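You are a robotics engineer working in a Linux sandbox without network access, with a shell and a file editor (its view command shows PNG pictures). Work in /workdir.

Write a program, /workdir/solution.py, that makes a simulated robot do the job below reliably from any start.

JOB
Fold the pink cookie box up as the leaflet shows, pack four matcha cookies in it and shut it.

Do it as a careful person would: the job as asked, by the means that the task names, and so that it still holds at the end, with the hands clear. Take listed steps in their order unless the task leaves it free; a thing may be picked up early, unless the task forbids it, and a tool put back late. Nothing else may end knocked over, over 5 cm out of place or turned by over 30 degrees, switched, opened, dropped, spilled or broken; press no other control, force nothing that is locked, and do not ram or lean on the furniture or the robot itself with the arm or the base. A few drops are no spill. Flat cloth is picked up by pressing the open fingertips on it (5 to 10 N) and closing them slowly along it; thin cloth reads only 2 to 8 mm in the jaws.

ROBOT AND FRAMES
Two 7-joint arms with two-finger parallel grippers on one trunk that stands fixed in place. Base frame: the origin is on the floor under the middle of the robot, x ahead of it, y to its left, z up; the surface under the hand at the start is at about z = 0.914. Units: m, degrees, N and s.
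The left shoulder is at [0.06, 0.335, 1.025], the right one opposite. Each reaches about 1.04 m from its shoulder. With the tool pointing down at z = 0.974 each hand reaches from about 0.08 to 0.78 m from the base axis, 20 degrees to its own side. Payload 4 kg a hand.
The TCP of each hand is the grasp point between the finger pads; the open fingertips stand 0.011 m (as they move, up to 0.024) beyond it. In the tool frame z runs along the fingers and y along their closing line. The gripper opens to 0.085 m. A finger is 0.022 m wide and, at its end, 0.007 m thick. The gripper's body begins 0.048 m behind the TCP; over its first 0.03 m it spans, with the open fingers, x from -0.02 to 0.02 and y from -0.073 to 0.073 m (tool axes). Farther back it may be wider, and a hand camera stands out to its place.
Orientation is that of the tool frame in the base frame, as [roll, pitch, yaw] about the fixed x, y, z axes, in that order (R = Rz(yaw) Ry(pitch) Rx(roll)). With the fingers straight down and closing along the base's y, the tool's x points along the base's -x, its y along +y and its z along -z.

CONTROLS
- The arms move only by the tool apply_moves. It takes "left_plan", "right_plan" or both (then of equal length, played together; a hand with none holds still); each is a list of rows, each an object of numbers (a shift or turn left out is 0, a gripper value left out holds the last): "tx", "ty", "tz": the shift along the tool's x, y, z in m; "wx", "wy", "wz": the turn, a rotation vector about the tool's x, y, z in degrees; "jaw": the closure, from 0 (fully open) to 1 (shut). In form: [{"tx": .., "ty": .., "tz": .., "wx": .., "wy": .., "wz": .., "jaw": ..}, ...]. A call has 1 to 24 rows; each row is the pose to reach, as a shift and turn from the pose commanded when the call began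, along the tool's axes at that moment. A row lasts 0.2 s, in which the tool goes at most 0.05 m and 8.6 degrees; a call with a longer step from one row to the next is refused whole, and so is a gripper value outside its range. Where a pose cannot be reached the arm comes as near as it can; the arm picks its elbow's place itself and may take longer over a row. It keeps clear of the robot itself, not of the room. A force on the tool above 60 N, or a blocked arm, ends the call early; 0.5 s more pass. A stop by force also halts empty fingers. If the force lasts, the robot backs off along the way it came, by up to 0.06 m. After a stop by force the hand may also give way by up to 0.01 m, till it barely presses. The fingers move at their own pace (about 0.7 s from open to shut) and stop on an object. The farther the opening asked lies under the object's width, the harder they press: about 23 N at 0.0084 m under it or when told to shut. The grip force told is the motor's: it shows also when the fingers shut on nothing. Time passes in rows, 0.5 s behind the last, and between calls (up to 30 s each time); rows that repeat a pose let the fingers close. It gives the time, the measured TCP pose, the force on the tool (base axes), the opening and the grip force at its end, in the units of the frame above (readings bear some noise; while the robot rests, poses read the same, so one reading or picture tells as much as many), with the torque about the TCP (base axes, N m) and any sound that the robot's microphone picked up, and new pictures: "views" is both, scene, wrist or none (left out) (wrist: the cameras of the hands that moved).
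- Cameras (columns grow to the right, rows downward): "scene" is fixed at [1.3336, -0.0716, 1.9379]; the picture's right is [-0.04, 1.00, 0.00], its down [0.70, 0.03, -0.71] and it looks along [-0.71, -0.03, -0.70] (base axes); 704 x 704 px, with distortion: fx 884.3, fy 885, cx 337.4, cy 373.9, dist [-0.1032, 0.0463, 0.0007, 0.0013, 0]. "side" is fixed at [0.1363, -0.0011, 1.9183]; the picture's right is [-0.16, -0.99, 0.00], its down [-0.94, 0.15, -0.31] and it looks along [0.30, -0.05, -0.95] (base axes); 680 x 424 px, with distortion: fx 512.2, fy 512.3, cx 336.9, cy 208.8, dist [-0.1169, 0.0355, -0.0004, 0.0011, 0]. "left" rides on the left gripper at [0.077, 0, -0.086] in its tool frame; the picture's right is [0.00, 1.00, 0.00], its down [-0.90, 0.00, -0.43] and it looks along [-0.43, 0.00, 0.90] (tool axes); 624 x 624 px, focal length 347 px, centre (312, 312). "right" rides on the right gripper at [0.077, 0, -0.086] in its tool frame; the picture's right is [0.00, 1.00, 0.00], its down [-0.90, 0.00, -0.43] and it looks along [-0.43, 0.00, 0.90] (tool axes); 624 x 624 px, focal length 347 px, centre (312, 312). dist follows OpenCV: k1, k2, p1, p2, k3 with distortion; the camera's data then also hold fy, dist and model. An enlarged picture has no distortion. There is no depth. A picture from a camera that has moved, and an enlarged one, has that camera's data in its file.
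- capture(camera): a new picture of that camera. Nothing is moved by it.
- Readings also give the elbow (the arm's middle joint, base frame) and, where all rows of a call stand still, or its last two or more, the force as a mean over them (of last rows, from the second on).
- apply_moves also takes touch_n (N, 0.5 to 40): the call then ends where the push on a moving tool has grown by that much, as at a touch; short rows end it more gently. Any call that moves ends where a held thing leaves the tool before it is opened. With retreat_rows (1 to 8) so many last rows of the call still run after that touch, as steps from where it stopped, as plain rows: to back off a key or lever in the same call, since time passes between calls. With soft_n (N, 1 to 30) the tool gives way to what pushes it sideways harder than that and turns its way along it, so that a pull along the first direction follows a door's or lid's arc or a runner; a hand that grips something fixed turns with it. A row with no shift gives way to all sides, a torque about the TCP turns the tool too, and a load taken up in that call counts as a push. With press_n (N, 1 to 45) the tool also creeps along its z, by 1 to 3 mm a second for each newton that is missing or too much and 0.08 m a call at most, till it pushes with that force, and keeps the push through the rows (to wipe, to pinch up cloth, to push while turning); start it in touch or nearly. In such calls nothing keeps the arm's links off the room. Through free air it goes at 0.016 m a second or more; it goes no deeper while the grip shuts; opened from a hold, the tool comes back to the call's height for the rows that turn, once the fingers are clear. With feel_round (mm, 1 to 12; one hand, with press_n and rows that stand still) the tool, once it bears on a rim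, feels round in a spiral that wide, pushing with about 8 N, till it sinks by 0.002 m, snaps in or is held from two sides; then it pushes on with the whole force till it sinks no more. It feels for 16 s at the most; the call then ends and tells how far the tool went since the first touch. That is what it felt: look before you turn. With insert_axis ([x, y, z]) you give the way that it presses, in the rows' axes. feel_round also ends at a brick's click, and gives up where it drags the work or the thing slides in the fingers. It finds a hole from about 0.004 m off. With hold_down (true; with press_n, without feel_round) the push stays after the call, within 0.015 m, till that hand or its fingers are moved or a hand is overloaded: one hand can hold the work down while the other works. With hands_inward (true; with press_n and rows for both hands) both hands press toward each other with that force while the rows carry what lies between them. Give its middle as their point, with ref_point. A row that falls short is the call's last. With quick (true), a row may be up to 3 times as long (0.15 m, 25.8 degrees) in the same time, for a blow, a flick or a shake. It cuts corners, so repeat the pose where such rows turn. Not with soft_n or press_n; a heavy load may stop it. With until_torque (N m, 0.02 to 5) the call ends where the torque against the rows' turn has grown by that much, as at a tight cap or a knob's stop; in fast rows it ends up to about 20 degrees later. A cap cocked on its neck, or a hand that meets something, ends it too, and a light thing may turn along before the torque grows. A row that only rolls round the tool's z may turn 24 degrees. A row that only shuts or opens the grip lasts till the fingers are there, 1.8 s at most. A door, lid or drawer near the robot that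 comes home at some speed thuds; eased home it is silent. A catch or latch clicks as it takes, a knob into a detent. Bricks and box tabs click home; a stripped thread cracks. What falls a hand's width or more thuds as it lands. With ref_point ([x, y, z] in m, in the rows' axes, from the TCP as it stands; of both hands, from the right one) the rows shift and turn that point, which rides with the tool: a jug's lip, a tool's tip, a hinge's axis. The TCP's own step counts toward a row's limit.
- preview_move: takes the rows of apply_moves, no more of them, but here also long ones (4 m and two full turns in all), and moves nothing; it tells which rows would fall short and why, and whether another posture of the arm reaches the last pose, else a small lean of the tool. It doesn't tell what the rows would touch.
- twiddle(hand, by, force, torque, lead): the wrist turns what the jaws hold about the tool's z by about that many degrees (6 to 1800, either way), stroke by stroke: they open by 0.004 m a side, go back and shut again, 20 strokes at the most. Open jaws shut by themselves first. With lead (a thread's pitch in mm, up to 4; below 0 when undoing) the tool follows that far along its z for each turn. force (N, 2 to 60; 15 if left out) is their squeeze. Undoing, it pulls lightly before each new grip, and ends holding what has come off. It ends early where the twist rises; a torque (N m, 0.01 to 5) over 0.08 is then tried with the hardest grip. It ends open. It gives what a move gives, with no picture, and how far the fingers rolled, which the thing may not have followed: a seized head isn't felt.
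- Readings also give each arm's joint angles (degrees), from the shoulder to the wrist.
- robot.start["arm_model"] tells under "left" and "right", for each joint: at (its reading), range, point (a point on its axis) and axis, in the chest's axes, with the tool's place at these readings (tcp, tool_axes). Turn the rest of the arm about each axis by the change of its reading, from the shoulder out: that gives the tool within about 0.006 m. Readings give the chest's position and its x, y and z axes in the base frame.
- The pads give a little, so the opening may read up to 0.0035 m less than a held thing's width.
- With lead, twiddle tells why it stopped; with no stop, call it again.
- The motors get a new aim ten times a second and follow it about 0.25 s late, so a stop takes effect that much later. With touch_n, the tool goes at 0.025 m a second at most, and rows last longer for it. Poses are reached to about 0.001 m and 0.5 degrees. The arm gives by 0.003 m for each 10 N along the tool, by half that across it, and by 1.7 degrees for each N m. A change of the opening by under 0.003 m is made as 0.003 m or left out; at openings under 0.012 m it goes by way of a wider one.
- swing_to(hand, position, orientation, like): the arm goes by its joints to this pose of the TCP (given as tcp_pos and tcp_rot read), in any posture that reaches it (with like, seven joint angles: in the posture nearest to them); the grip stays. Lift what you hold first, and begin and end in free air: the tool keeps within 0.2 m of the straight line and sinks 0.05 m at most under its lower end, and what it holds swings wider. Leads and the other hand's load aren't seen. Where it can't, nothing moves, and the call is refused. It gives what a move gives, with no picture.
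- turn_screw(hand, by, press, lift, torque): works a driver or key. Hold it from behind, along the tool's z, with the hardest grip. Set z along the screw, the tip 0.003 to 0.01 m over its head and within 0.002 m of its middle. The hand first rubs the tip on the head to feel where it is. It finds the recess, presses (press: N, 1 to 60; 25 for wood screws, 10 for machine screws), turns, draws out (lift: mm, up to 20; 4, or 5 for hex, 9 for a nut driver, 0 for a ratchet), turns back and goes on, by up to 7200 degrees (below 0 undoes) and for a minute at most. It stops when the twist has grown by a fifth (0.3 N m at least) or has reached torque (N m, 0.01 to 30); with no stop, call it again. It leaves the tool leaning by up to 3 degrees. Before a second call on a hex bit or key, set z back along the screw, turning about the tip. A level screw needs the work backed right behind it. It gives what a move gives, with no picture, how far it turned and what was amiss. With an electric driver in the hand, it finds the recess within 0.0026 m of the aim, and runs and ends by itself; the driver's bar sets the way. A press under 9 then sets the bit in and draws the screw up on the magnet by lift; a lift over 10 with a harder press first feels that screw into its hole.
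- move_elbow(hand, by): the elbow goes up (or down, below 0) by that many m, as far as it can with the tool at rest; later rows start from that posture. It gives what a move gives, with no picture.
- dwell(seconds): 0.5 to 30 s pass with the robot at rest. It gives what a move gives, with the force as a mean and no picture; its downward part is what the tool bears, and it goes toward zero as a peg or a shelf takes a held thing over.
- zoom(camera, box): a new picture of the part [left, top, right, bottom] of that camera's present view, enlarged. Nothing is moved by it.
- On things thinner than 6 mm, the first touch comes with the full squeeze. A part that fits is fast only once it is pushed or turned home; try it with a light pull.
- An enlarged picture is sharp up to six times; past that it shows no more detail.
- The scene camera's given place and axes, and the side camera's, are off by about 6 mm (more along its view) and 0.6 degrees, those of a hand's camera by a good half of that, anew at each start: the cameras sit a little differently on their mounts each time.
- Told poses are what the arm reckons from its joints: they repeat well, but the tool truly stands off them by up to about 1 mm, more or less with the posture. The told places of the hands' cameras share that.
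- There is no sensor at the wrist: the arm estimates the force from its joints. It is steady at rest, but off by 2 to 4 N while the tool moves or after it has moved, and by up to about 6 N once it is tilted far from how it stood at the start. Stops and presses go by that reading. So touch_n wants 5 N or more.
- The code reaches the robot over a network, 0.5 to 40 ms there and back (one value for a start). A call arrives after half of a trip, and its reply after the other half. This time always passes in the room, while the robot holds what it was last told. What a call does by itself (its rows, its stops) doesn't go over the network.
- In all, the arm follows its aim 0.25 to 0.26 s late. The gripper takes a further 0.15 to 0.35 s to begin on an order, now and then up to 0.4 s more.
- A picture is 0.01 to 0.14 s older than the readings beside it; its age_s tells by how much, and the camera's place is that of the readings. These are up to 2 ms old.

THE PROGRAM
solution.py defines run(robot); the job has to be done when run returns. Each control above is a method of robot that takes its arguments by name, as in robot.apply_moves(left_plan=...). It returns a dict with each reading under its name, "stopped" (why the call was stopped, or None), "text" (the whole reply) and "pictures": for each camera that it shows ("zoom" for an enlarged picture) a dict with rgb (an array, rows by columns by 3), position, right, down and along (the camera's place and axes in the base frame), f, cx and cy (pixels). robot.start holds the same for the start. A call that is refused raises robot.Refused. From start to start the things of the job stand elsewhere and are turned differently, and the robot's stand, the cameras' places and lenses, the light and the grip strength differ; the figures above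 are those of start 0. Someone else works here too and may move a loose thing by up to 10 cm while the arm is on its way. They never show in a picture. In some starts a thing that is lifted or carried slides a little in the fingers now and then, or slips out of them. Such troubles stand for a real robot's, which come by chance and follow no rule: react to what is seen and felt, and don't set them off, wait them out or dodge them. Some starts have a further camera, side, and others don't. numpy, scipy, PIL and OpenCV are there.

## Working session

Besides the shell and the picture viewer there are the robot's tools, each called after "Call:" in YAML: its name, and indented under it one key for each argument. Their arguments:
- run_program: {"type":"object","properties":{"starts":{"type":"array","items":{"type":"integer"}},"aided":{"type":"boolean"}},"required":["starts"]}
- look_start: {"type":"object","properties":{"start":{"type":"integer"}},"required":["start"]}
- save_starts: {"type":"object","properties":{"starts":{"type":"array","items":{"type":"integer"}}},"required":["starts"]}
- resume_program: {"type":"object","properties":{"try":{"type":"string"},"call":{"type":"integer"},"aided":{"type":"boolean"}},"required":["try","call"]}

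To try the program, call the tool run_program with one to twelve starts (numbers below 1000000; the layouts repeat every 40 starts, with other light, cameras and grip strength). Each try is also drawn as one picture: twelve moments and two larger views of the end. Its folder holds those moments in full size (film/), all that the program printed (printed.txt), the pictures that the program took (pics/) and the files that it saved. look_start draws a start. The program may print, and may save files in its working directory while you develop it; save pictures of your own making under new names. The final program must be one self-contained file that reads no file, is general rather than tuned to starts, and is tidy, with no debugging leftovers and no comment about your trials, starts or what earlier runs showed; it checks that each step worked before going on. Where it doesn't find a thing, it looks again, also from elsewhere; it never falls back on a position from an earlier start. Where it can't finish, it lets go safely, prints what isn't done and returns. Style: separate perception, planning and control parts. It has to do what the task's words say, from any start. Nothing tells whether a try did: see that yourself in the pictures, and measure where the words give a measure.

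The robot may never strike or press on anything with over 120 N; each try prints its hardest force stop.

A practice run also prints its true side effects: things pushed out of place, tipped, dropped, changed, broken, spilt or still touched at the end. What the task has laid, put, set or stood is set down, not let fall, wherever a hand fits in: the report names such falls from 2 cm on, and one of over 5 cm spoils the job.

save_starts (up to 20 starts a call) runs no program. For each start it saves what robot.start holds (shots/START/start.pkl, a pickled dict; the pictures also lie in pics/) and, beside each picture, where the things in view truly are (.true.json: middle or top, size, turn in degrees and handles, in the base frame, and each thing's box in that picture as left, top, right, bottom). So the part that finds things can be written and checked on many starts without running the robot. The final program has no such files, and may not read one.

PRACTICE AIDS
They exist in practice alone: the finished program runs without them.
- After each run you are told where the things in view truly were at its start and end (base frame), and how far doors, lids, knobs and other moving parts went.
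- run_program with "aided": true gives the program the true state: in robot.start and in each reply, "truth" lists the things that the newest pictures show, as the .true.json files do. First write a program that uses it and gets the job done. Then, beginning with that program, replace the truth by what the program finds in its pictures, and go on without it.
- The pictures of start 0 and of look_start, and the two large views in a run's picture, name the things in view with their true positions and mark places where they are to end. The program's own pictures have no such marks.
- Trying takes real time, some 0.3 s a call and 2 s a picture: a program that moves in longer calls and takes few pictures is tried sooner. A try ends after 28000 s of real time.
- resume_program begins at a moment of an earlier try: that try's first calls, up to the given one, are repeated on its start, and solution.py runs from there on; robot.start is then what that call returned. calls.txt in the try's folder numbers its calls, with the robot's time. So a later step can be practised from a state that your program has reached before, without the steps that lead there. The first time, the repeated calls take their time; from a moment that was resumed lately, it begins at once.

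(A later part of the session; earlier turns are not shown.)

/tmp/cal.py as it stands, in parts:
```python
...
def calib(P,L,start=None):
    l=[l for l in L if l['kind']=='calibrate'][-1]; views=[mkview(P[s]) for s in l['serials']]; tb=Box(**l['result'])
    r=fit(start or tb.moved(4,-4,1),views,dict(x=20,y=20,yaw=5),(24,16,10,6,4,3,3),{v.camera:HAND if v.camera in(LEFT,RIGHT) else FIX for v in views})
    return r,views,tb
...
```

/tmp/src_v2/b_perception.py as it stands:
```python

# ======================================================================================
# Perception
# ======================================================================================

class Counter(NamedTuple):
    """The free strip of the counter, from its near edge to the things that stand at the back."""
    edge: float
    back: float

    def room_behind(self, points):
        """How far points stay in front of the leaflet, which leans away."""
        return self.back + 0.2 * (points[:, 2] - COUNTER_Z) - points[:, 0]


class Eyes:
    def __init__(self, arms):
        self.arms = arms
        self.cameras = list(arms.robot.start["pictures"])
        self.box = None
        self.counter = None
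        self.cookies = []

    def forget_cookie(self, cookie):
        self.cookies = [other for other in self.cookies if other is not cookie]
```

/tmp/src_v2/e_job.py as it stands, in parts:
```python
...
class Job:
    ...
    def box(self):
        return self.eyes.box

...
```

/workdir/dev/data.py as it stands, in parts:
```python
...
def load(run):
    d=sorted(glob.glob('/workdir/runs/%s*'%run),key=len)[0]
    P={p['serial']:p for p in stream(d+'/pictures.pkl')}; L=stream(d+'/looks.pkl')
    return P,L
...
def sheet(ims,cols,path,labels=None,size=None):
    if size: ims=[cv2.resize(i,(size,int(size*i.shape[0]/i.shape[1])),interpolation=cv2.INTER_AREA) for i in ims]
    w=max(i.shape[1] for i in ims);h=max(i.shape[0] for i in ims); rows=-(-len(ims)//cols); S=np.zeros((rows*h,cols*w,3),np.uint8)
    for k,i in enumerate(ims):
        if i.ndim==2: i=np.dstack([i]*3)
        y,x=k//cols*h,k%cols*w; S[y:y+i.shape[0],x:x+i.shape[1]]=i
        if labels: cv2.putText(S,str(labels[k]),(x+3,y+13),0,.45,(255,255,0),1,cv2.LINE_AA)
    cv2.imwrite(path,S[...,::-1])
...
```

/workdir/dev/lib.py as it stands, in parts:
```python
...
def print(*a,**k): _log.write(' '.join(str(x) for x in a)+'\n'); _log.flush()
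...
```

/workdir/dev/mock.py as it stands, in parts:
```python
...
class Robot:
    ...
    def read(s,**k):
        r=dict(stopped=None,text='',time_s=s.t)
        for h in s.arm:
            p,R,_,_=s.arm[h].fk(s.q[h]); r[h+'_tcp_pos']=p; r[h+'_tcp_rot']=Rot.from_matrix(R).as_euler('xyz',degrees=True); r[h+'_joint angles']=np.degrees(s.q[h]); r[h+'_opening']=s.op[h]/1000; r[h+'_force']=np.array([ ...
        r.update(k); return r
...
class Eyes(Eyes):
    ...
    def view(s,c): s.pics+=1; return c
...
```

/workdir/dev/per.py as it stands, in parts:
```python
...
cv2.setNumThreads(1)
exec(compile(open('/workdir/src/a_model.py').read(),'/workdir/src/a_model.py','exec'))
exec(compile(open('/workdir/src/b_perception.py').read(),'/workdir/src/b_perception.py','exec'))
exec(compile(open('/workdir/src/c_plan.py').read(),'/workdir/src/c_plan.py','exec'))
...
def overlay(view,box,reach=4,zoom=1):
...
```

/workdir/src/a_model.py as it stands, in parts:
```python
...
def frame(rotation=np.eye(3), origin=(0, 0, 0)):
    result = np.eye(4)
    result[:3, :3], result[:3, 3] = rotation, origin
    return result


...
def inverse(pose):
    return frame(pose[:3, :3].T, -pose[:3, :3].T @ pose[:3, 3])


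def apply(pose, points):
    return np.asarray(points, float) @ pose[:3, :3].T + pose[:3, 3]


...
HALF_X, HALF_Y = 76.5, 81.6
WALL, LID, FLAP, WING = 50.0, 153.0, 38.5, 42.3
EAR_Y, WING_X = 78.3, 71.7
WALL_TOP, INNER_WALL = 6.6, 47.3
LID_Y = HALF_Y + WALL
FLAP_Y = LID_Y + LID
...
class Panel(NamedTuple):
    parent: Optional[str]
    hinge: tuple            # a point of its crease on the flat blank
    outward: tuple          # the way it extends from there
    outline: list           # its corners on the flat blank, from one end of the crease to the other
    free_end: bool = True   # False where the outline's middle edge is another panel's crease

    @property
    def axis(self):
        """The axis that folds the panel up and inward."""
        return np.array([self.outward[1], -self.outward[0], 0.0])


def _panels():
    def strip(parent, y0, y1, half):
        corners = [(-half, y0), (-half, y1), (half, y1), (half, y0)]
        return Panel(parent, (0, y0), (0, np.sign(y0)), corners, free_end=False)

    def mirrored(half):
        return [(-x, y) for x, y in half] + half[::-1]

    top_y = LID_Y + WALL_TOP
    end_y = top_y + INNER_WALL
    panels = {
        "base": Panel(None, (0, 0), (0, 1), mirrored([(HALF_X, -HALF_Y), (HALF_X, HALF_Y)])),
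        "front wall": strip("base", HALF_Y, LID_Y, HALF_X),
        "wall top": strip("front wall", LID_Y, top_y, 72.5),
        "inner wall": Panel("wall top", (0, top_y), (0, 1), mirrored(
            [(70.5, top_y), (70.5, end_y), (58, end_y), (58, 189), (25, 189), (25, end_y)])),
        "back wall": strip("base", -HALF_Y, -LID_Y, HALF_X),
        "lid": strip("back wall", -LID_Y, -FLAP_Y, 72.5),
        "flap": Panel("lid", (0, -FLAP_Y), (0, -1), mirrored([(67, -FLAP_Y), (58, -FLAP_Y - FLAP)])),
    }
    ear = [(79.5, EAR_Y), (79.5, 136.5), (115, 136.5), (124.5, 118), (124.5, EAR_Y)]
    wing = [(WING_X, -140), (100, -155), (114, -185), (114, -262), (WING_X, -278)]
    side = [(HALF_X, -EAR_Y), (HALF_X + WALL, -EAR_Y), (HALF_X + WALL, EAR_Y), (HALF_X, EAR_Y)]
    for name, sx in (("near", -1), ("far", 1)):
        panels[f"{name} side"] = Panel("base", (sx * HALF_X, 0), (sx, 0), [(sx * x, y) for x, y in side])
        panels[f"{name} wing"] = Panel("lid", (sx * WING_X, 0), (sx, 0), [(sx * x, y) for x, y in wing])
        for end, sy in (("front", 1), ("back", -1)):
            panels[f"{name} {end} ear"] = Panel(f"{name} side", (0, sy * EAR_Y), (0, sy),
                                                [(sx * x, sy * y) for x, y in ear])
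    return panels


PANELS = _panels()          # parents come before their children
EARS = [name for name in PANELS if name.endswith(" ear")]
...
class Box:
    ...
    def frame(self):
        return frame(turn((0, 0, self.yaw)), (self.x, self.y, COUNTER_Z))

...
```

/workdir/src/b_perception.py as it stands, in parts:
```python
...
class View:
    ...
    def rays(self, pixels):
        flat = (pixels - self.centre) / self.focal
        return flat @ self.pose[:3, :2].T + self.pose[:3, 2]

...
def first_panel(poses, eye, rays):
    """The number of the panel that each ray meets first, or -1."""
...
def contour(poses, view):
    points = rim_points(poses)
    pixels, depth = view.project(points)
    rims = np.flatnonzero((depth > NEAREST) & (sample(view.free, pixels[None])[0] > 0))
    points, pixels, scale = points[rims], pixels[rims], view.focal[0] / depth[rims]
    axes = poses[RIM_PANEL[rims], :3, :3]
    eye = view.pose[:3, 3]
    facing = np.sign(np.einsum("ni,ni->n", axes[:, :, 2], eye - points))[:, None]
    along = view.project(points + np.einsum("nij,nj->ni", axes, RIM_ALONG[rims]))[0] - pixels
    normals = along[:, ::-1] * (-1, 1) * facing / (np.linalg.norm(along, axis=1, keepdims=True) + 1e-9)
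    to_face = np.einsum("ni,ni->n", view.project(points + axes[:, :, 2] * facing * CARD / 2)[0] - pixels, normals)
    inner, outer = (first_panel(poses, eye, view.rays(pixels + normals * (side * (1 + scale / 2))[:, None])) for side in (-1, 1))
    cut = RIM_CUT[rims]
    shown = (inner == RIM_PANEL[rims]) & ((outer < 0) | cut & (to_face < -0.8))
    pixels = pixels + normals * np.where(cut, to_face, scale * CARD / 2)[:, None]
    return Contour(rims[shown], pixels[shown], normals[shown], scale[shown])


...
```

```bash
cd /workdir && python3 - <<'E'
s=open('src/a_model.py').read()
a=s.index('def _panels():'); b=s.index('PANELS = _panels()')
s=s[:a]+'''def _panels():
    def strip(parent, y0, y1, half):
        return Panel(parent, (0, y0), (0, np.sign(y0)), mirrored([(half, y0), (half, y1)]))

    def mirrored(half):
        return [(-x, y) for x, y in half] + half[::-1]

    top_y = LID_Y + WALL_TOP
    panels = {
        "base": Panel(None, (0, 0), (0, 1), mirrored([(HALF_X, -HALF_Y), (HALF_X, HALF_Y)])),
        "front wall": strip("base", HALF_Y, LID_Y, 77.7),
        "wall top": strip("front wall", LID_Y, top_y, 73.8),
        "inner wall": Panel("wall top", (0, top_y), (0, 1), mirrored(
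            [(73.7, top_y), (70.8, 186), (59.5, 186), (58, 189), (25, 189), (23.5, 186)])),
        "back wall": strip("base", -HALF_Y, -LID_Y, HALF_X),
        "lid": strip("back wall", -LID_Y, -FLAP_Y, WING_X),
        "flap": Panel("lid", (0, -FLAP_Y), (0, -1), mirrored([(67.5, -FLAP_Y), (55.8, -326)])),
    }
    side = [(HALF_X, -EAR_Y), (HALF_X + WALL, -EAR_Y), (HALF_X + WALL, EAR_Y), (HALF_X, EAR_Y)]
    wing = [(WING_X, -138), (84, -142.3), (93, -150), (104, -165.2), (114, -184), (114, -261.8), (WING_X, -277.8)]
    for name, sx in (("near", -1), ("far", 1)):
        panels[f"{name} side"] = Panel("base", (sx * HALF_X, 0), (sx, 0), [(sx * x, y) for x, y in side])
        panels[f"{name} wing"] = Panel("lid", (sx * WING_X, 0), (sx, 0), [(sx * x, y) for x, y in wing])
        for end, sy, tip in (("front", 1, 137.5), ("back", -1, 136.2)):
            ear = [(79.3, EAR_Y), (79.3, tip), (114.5, tip), (124.5, tip - 20), (124.5, EAR_Y)]
            panels[f"{name} {end} ear"] = Panel(f"{name} side", (0, sy * EAR_Y), (0, sy),
                                                [(sx * x, sy * y) for x, y in ear])
    return panels


'''+s[b:]
s=s.replace('''    free_end: bool = True   # False where the outline's middle edge is another panel's crease\n''','')
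open('src/a_model.py','w').write(s)
s=open('src/b_perception.py').read()
s=s.replace('''    inner, outer = (first_panel(poses, eye, view.rays(pixels + normals * (side * (1 + scale / 2))[:, None])) for side in (-1, 1))
''','''    inner, outer = (first_panel(poses, eye, view.rays(pixels + normals * probe[:, None]))
                    for probe in (-1 - scale / 2, 3.5 + scale / 2))
''')
open('src/b_perception.py','w').write(s)
E
grep -n free_end src/*.py dev/*.py; python3 /tmp/cal.py | sed 's/ sc .*//'; python3 /tmp/edges.py | sed 's/np.float64//g' | awk '{ if ($0 ~ /hidden +-?(0\.[4-9]|[1-9])/ || $0 ~ /visible +-?[0-9]/) print }'
```

```text
053_start1 0.5s err -0.04 0.60 0.18 ['204/212', '177/213', '206/219', '159/183', '186/212', '211/236', '354/370', '350/362'] [0.12 0.17 0.08]
    ri [ 1.   0.5 -0.7] [ 0.19 -0.08 -0.39] le [-1.3  1.4 -5.4] [-0.1   0.11 -0.17]
053_start2 0.4s err 0.76 0.01 -0.47 ['198/212', '192/232', '214/224', '166/168', '168/189', '195/208', '355/367', '351/360'] [0.11 0.16 0.08]
    ri [ 1.5  2.4 -2.9] [ 0.33 -0.33  0.33] le [-0.  -2.5 -3.4] [-0.25 -0.19  0.63]
053_start7 0.4s err 0.22 1.59 0.51 ['205/216', '142/164', '210/220', '154/167', '177/201', '160/186', '356/362', '352/361'] [0.11 0.17 0.07]
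    ri [-1.5  1.3 -1.3] [ 0.13  0.1  -0.29] le [-0.9 -0.3 -3. ] [ 0.2  -0.21 -0.48]
053_start10 0.4s err 0.35 1.42 0.22 ['217/240', '124/192', '160/225', '167/179', '199/214', '200/214', '345/372', '351/360'] [0.14 0.15 0.08]
    ri [ 0.2 -3.  -2.7] [0.21 0.3  0.36] le [-1.8 -0.4 -2.4] [ 0.1  -0.05 -0.04]
053_start12 0.4s err -0.35 0.28 -0.10 ['197/212', '161/202', '193/214', '163/167', '159/177', '201/212', '0/0', '321/330'] [0.11 0.19 0.08]
    ri [-0.5  0.3  2.5] [-0.08 -0.54  0.23] le [ 1.1 -1.1 -1.9] [-0.04  0.07 -0.12]
053_start15 0.4s err 0.82 1.06 -0.70 ['205/213', '168/226', '196/206', '114/184', '168/195', '212/232', '357/367', '308/312'] [0.13 0.19 0.09]
    ri [-0.2 -0.8  6.1] [-0.07 -0.28  0.69] le [ 0.3 -1.2  0.2] [-0.1   0.14  0.5 ]
053_start17 0.4s err 0.13 -0.42 -0.80 ['199/209', '190/220', '210/218', '163/167', '148/175', '203/208', '356/370', '328/335'] [0.1  0.17 0.08]
    ri [2.2 0.1 2.4] [ 0.26 -0.27  0.44] le [-2.6 -1.8  0.2] [ 0.1  -0.17  0.96]
053_start19 0.4s err -0.29 -0.56 -0.60 ['204/211', '198/231', '207/219', '163/166', '146/182', '182/208', '359/367', '265/275'] [0.11 0.18 0.08]
    ri [-2.3 -1.6  2.2] [-0.16 -0.56  0.76] le [-1.1 -2.2  5.5] [-0.21 -0.37  0.42]
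045_start9 0.4s err -0.53 0.96 -0.63 ['198/211', '181/225', '212/221', '160/164', '86/181', '163/188', '360/373', '220/232'] [0.13 0.18 0.09]
    ri [0.1 2.  1.3] [ 0.03 -0.23  0.68] le [ 0.8 -1.6  5.9] [0.04 0.14 0.79]
045_start11 0.4s err 0.27 0.64 0.53 ['188/211', '191/234', '209/223', '157/162', '162/180', '179/190', '358/368', '10/12'] [0.11 0.17 0.08]
    ri [-1.8 -0.6 -1. ] [-0.02  0.38 -0.36] le [-2.   4.  -0.6] [-0.38  0.33 -0.51]
045_start14 0.4s err 0.42 0.03 -0.52 ['177/212', '167/191', '210/221', '160/165', '170/198', '195/203', '330/370', '328/362'] [0.11 0.16 0.07]
    ri [0.4 2.9 2.2] [-0.39 -0.1   0.3 ] le [-1.5  1.5  6.4] [-0.03 -0.07  1.13]
045_start6 0.4s err 0.91 1.37 0.42 ['212/236', '137/203', '141/219', '165/170', '192/212', '172/192', '356/369', '261/269'] [0.14 0.17 0.08]
    ri [-1.3 -1.8  2.5] [ 0.14  0.23 -0.27] le [0.8 0.2 1.2] [ 0.23 -0.19 -0.43]
034_start0 0.3s err -0.01 0.31 -0.88 ['211/234', '129/149', '188/215', '163/168', '161/195', '161/179', '352/366', '353/362'] [0.12 0.17 0.08]
    ri [3.  1.  2.5] [ 0.17 -0.24  0.28] le [-3.7 -1.5  5. ] [ 0.75 -0.08  1.07]
back ear    ((-1.0), (0.0)) x  79.3 y -134.1  hidden     -      visible  1.09( 16) w 1.3
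back ear    ((1.0), (0.0)) x 124.5 y  -80.4  hidden  0.41(101) visible     -      w 0.0
back wall   ((0.0), (-1.0)) x  74.5 y -131.6  hidden  1.70( 83) visible     -      w 0.0
base        ((1.0), (0.0)) x  76.5 y   79.6  hidden  0.44(  6) visible     -      w 0.0
flap        ((0.0), (-1.0)) x  43.4 y -326.0  hidden  0.48(117) visible     -      w 0.0
flap        ((0.96), (-0.27)) x  66.9 y -286.7  hidden  0.69( 27) visible     -      w 0.0
front ear   ((-1.0), (0.0)) x  79.3 y  135.4  hidden -0.16(  8) visible  0.22( 39) w 1.5
front wall  ((0.0), (1.0)) x  75.7 y  131.6  hidden  0.85( 72) visible     -      w 0.0
lid         ((0.0), (-1.0)) x  68.7 y -284.6  hidden  1.13( 34) visible     -      w 0.0
lid         ((1.0), (0.0)) x  71.7 y -280.7  hidden  1.80( 50) visible     -      w 0.0
lid         ((1.0), (0.0)) x  71.7 y -135.6  hidden  2.13(140) visible     -      w 0.0
side        ((0.0), (-1.0)) x  78.6 y  -78.3  hidden  2.34( 23) visible     -      w 0.0
side        ((0.0), (-1.0)) x 124.4 y  -78.3  hidden  1.08( 29) visible     -      w 0.0
side        ((0.0), (1.0)) x 124.4 y   78.3  hidden  0.55( 24) visible     -      w 0.0
wing        ((0.33), (0.94)) x  78.0 y -140.2  hidden     -      visible  1.56( 50) w 2.6
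wing        ((0.35), (-0.94)) x  73.6 y -277.1  hidden  1.34( 26) visible     -      w 0.0
wing        ((0.35), (-0.94)) x  91.1 y -270.4  hidden  0.45(228) visible     -      w 0.0
wing        ((0.65), (0.76)) x  88.5 y -146.1  hidden  0.29( 49) visible  0.80( 33) w 2.0
wing        ((0.81), (0.59)) x 101.2 y -161.4  hidden  0.18( 88) visible  0.65( 28) w 1.6
wing        ((0.81), (0.59)) x  95.7 y -153.8  hidden  0.45( 93) visible  0.72( 28) w 1.6
wing        ((0.88), (0.47)) x 113.0 y -182.1  hidden -0.01( 46) visible  0.00(  9) w 1.3
wing        ((0.88), (0.47)) x 109.0 y -174.6  hidden  0.16(149) visible  0.23( 27) w 1.3
wing        ((0.88), (0.47)) x 105.0 y -167.1  hidden  0.15( 51) visible -0.01(  9) w 1.3
```

```bash
cd /workdir && cat > /tmp/t1.py <<'E'
__name__='x'; exec(open('/tmp/cal.py').read())
for run in RUNS+RUNS2:
    P,L=load(run); r,views,tb=calib(P,L); l=[l for l in L if l['kind']=='calibrate'][-1]
    out=[]
    for v,s in zip(views[:6],l['serials']):
        rd=P[s]['reading']; T=frame(Rotation.from_euler('xyz',rd[v.camera+'_tcp_rot'],degrees=True).as_matrix(),np.array(rd[v.camera+'_tcp_pos'])*1000)
        loc=apply(inverse(T),v.told[:3,3])
        f=fit(tb,[v],dict(x=5,y=5,yaw=2),(8,5,3,3))
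        out.append('%5.1f %5.1f %5.2f %3d%% m%.1f|'%(f.box.x-tb.x,f.box.y-tb.y,f.box.yaw-tb.yaw,100*f.matched[0]/f.expected[0],np.linalg.norm(loc-(77,0,-86))))
    print(run[4:].ljust(8),*out)
E
python3 /tmp/t1.py
```

```text
start1    -0.1  -0.2  0.12  95% m1.0|  -0.2  -0.1  0.13  81% m1.0|  -0.1  -0.5  0.09  94% m1.1|  -0.3   1.2  0.23  92% m1.5|   0.3   1.5  0.18  89% m1.2|   0.2   1.1  0.21  90% m1.3|
start2     0.4  -0.5 -0.45  95% m1.1|   0.8  -0.1 -0.46  82% m1.1|   0.6   0.0 -0.47  95% m1.0|   1.0  -0.1 -0.36  98% m1.1|   1.1  -0.2 -0.35  87% m1.1|   0.9   0.7 -0.47  95% m0.7|
start7     0.7   1.0  0.40  96% m1.0|   0.3   1.5  0.57  86% m1.1|   0.6   1.2  0.41  95% m1.2|  -0.5   2.4  0.44  97% m1.5|   0.0   1.7  0.54  90% m1.1|   0.2   1.9  0.41  86% m1.1|
start10   -0.2   0.6  0.22  96% m1.6|   2.7   0.2 -0.47  75% m1.6|  -1.6  -2.0  0.09  91% m1.1|   0.3   1.7  0.14  92% m1.3|   0.4   1.6  0.23  92% m1.3|   0.4   1.6  0.22  92% m1.2|
start12   -0.5   1.4 -0.05  94% m1.4|  -0.3   1.3 -0.10  81% m1.6|  -0.5   1.0  0.01  91% m1.6|   0.1  -0.3  0.03  96% m1.1|  -0.4  -0.7 -0.17  88% m2.0|  -0.4  -0.0 -0.11  95% m1.5|
start15    0.8   1.7 -0.69  96% m1.0|   1.0   2.1 -0.61  80% m1.3|   0.6   1.4 -0.59  95% m1.6|   1.0  -1.7 -0.55  91% m1.3|   0.9   0.8 -0.71  85% m1.8|   0.6   0.5 -0.68  92% m1.4|
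start17   -0.3  -1.1 -0.73  98% m1.2|   0.2  -0.5 -0.80  87% m1.5|  -0.1  -0.5 -0.80  95% m1.2|   0.4  -0.4 -0.73  97% m1.2|   0.8   0.9 -0.64  90% m1.2|   0.2   0.2 -0.73  98% m1.0|
start19   -0.6  -0.7 -0.55  98% m1.0|  -0.4  -0.6 -0.57  84% m1.3|  -0.7  -1.3 -0.60  94% m0.7|  -0.1  -0.5 -0.58  98% m0.8|   0.5   1.3 -0.55  86% m1.3|   0.0   0.3 -0.57  88% m1.0|
start9    -0.8   0.5 -0.61  94% m1.8|  -0.6   0.9 -0.60  79% m1.5|  -0.8   0.6 -0.64  95% m1.2|  -0.1   0.7 -0.47  98% m1.3|   2.2   0.9 -0.33  61% m1.4|  -0.4   2.4 -0.72  94% m1.4|
start11    0.1  -1.0  0.52  95% m1.2|   0.1  -0.2  0.55  83% m1.2|   0.5   0.5  0.49  92% m0.9|  -0.5   1.1  0.57  98% m1.4|   0.1   0.7  0.45  90% m1.2|   0.5   1.3  0.43  96% m1.5|
start14    0.1  -0.3 -0.56  83% m1.7|   0.3   0.3 -0.48  86% m1.1|   0.1  -0.3 -0.48  95% m2.1|   1.0  -0.1 -0.38  97% m1.3|   1.0   0.4 -0.33  87% m1.3|   0.3   0.4 -0.42  96% m1.1|
start6     0.6   0.2  0.39  96% m1.3|   2.9   0.3 -0.22  74% m1.0|  -0.6  -2.3  0.16  86% m1.0|   0.5   1.9  0.34  98% m1.2|   0.8   1.5  0.38  90% m1.1|   1.2   1.8  0.46  90% m1.3|
start0    -0.4   0.0 -0.77  91% m0.9|  -0.3   0.8 -0.79  91% m1.5|  -0.3   0.1 -0.87  89% m1.3|   1.1  -0.4 -0.75  91% m1.3|   0.6   0.3 -0.75  91% m1.7|  -0.3   0.5 -0.89  90% m1.2|
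```

```bash
cd /workdir && cat > /tmp/t1.py <<'E'
__name__='x'; exec(open('/tmp/cal.py').read())
ims=[]
for run,ks in (('053_start10',(0,1,2)),('045_start9',(3,4,5))):
    P,L=load(run); r,views,tb=calib(P,L); l=[l for l in L if l['kind']=='calibrate'][-1]
    for k in ks:
        v=views[k]; s=l['serials'][k]; rd=P[s]['reading']; print(run,k,rd[v.camera+'_joint angles'],rd[v.camera+'_tcp_rot'],rd['time_s'],P[s]['age_s'],tb)
        ims.append(overlay(v,r.box)[:450])
sheet(ims,3,'/tmp/a.png')
E
python3 /tmp/t1.py; head -40 runs/053_start10/calls.txt | cut -c1-150
```

```text
053_start10 0 [10.2, 34.1, 9.4, 38.7, -5.2, 107.6, 85.9] [-179.8, 0.3, 89.9] 16.6 0.116 Box(x=np.float64(590.9257937842291), y=np.float64(-132.57107158968222), yaw=np.float64(-31.988338711288858), folds={'near wing': 0.0, 'flap': 0.0, 'lid': -0.0, 'near back ear': 0.0, 'far wing': 0.0, 'back wall': -0.0, 'far back ear': 0.0, 'near side': -0.0, 'far side': -0.0, 'far front ear': -0.0, 'front wall': -0.0, 'near front ear': -0.0, 'wall top': -0.0, 'inner wall': -0.0}, tipped=False)
053_start10 1 [20.2, 26.7, 7.8, 67.4, -3.4, 85.9, -12.9] [-180.0, -0.2, 0.1] 21.4 0.123 Box(x=np.float64(590.9257937842291), y=np.float64(-132.57107158968222), yaw=np.float64(-31.988338711288858), folds={'near wing': 0.0, 'flap': 0.0, 'lid': -0.0, 'near back ear': 0.0, 'far wing': 0.0, 'back wall': -0.0, 'far back ear': 0.0, 'near side': -0.0, 'far side': -0.0, 'far front ear': -0.0, 'front wall': -0.0, 'near front ear': -0.0, 'wall top': -0.0, 'inner wall': -0.0}, tipped=False)
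053_start10 2 [25.1, 33.6, 8.9, 39.6, -5.2, 103.4, -109.3] [-176.5, 1.4, -90.0] 26.1 0.109 Box(x=np.float64(590.9257937842291), y=np.float64(-132.57107158968222), yaw=np.float64(-31.988338711288858), folds={'near wing': 0.0, 'flap': 0.0, 'lid': -0.0, 'near back ear': 0.0, 'far wing': 0.0, 'back wall': -0.0, 'far back ear': 0.0, 'near side': -0.0, 'far side': -0.0, 'far front ear': -0.0, 'front wall': -0.0, 'near front ear': -0.0, 'wall top': -0.0, 'inner wall': -0.0}, tipped=False)
045_start9 3 [43.1, 33.5, -3.6, 40.2, 1.8, 102.2, 44.2] [-177.3, -3.1, -89.9] 40.6 0.023 Box(x=np.float64(464.6503391040813), y=np.float64(-210.23609987964346), yaw=np.float64(-9.619997051427351), folds={'near back ear': 0.0, 'near wing': 0.0, 'back wall': -0.0, 'lid': 0.0, 'near side': -0.0, 'flap': 0.0, 'far back ear': 0.0, 'far wing': 0.0, 'near front ear': -0.0, 'far side': -0.0, 'front wall': -0.0, 'wall top': -0.0, 'far front ear': -0.0, 'inner wall': 0.0}, tipped=False)
045_start9 4 [52.0, 43.4, -1.8, 38.0, 1.9, 90.8, -142.9] [174.7, 5.8, 89.6] 47.9 0.021 Box(x=np.float64(464.6503391040813), y=np.float64(-210.23609987964346), yaw=np.float64(-9.619997051427351), folds={'near back ear': 0.0, 'near wing': 0.0, 'back wall': -0.0, 'lid': 0.0, 'near side': -0.0, 'flap': 0.0, 'far back ear': 0.0, 'far wing': 0.0, 'near front ear': -0.0, 'far side': -0.0, 'front wall': -0.0, 'wall top': -0.0, 'far front ear': -0.0, 'inner wall': 0.0}, tipped=False)
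045_start9 5 [41.9, 28.6, -5.3, 44.3, 2.8, 107.1, -45.8] [-179.9, -0.1, 0.1] 52.7 0.021 Box(x=np.float64(464.6503391040813), y=np.float64(-210.23609987964346), yaw=np.float64(-9.619997051427351), folds={'near back ear': 0.0, 'near wing': 0.0, 'back wall': -0.0, 'lid': 0.0, 'near side': -0.0, 'flap': 0.0, 'far back ear': 0.0, 'far wing': 0.0, 'near front ear': -0.0, 'far side': -0.0, 'front wall': -0.0, 'wall top': -0.0, 'far front ear': -0.0, 'inner wall': 0.0}, tipped=False)
1 3.3 s apply_moves
2 5.4 s apply_moves
3 7.3 s swing_to
4 10.2 s apply_moves
5 12.6 s swing_to
6 14.3 s apply_moves
7 14.3 s capture
8 14.4 s capture
9 14.4 s capture
10 14.4 s capture
11 16.6 s apply_moves
12 16.6 s capture
13 19.8 s apply_moves
14 21.4 s swing_to
15 21.4 s capture
16 24.6 s apply_moves
17 26.1 s swing_to
18 26.1 s capture
19 30.4 s apply_moves
20 33.7 s apply_moves
21 35.4 s swing_to
22 35.4 s capture
23 40.8 s apply_moves
24 42.8 s swing_to
25 42.8 s capture
26 46.1 s apply_moves
27 47.5 s swing_to
28 47.5 s capture
29 50.5 s apply_moves
30 51.9 s swing_to
31 51.9 s capture
32 52.0 s capture
33 55.9 s apply_moves
34 57.4 s swing_to
35 57.4 s capture
36 59.7 s apply_moves
37 62.0 s apply_moves
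38 65.9 s apply_moves
39 65.9 s capture
40 66.8 s apply_moves
```

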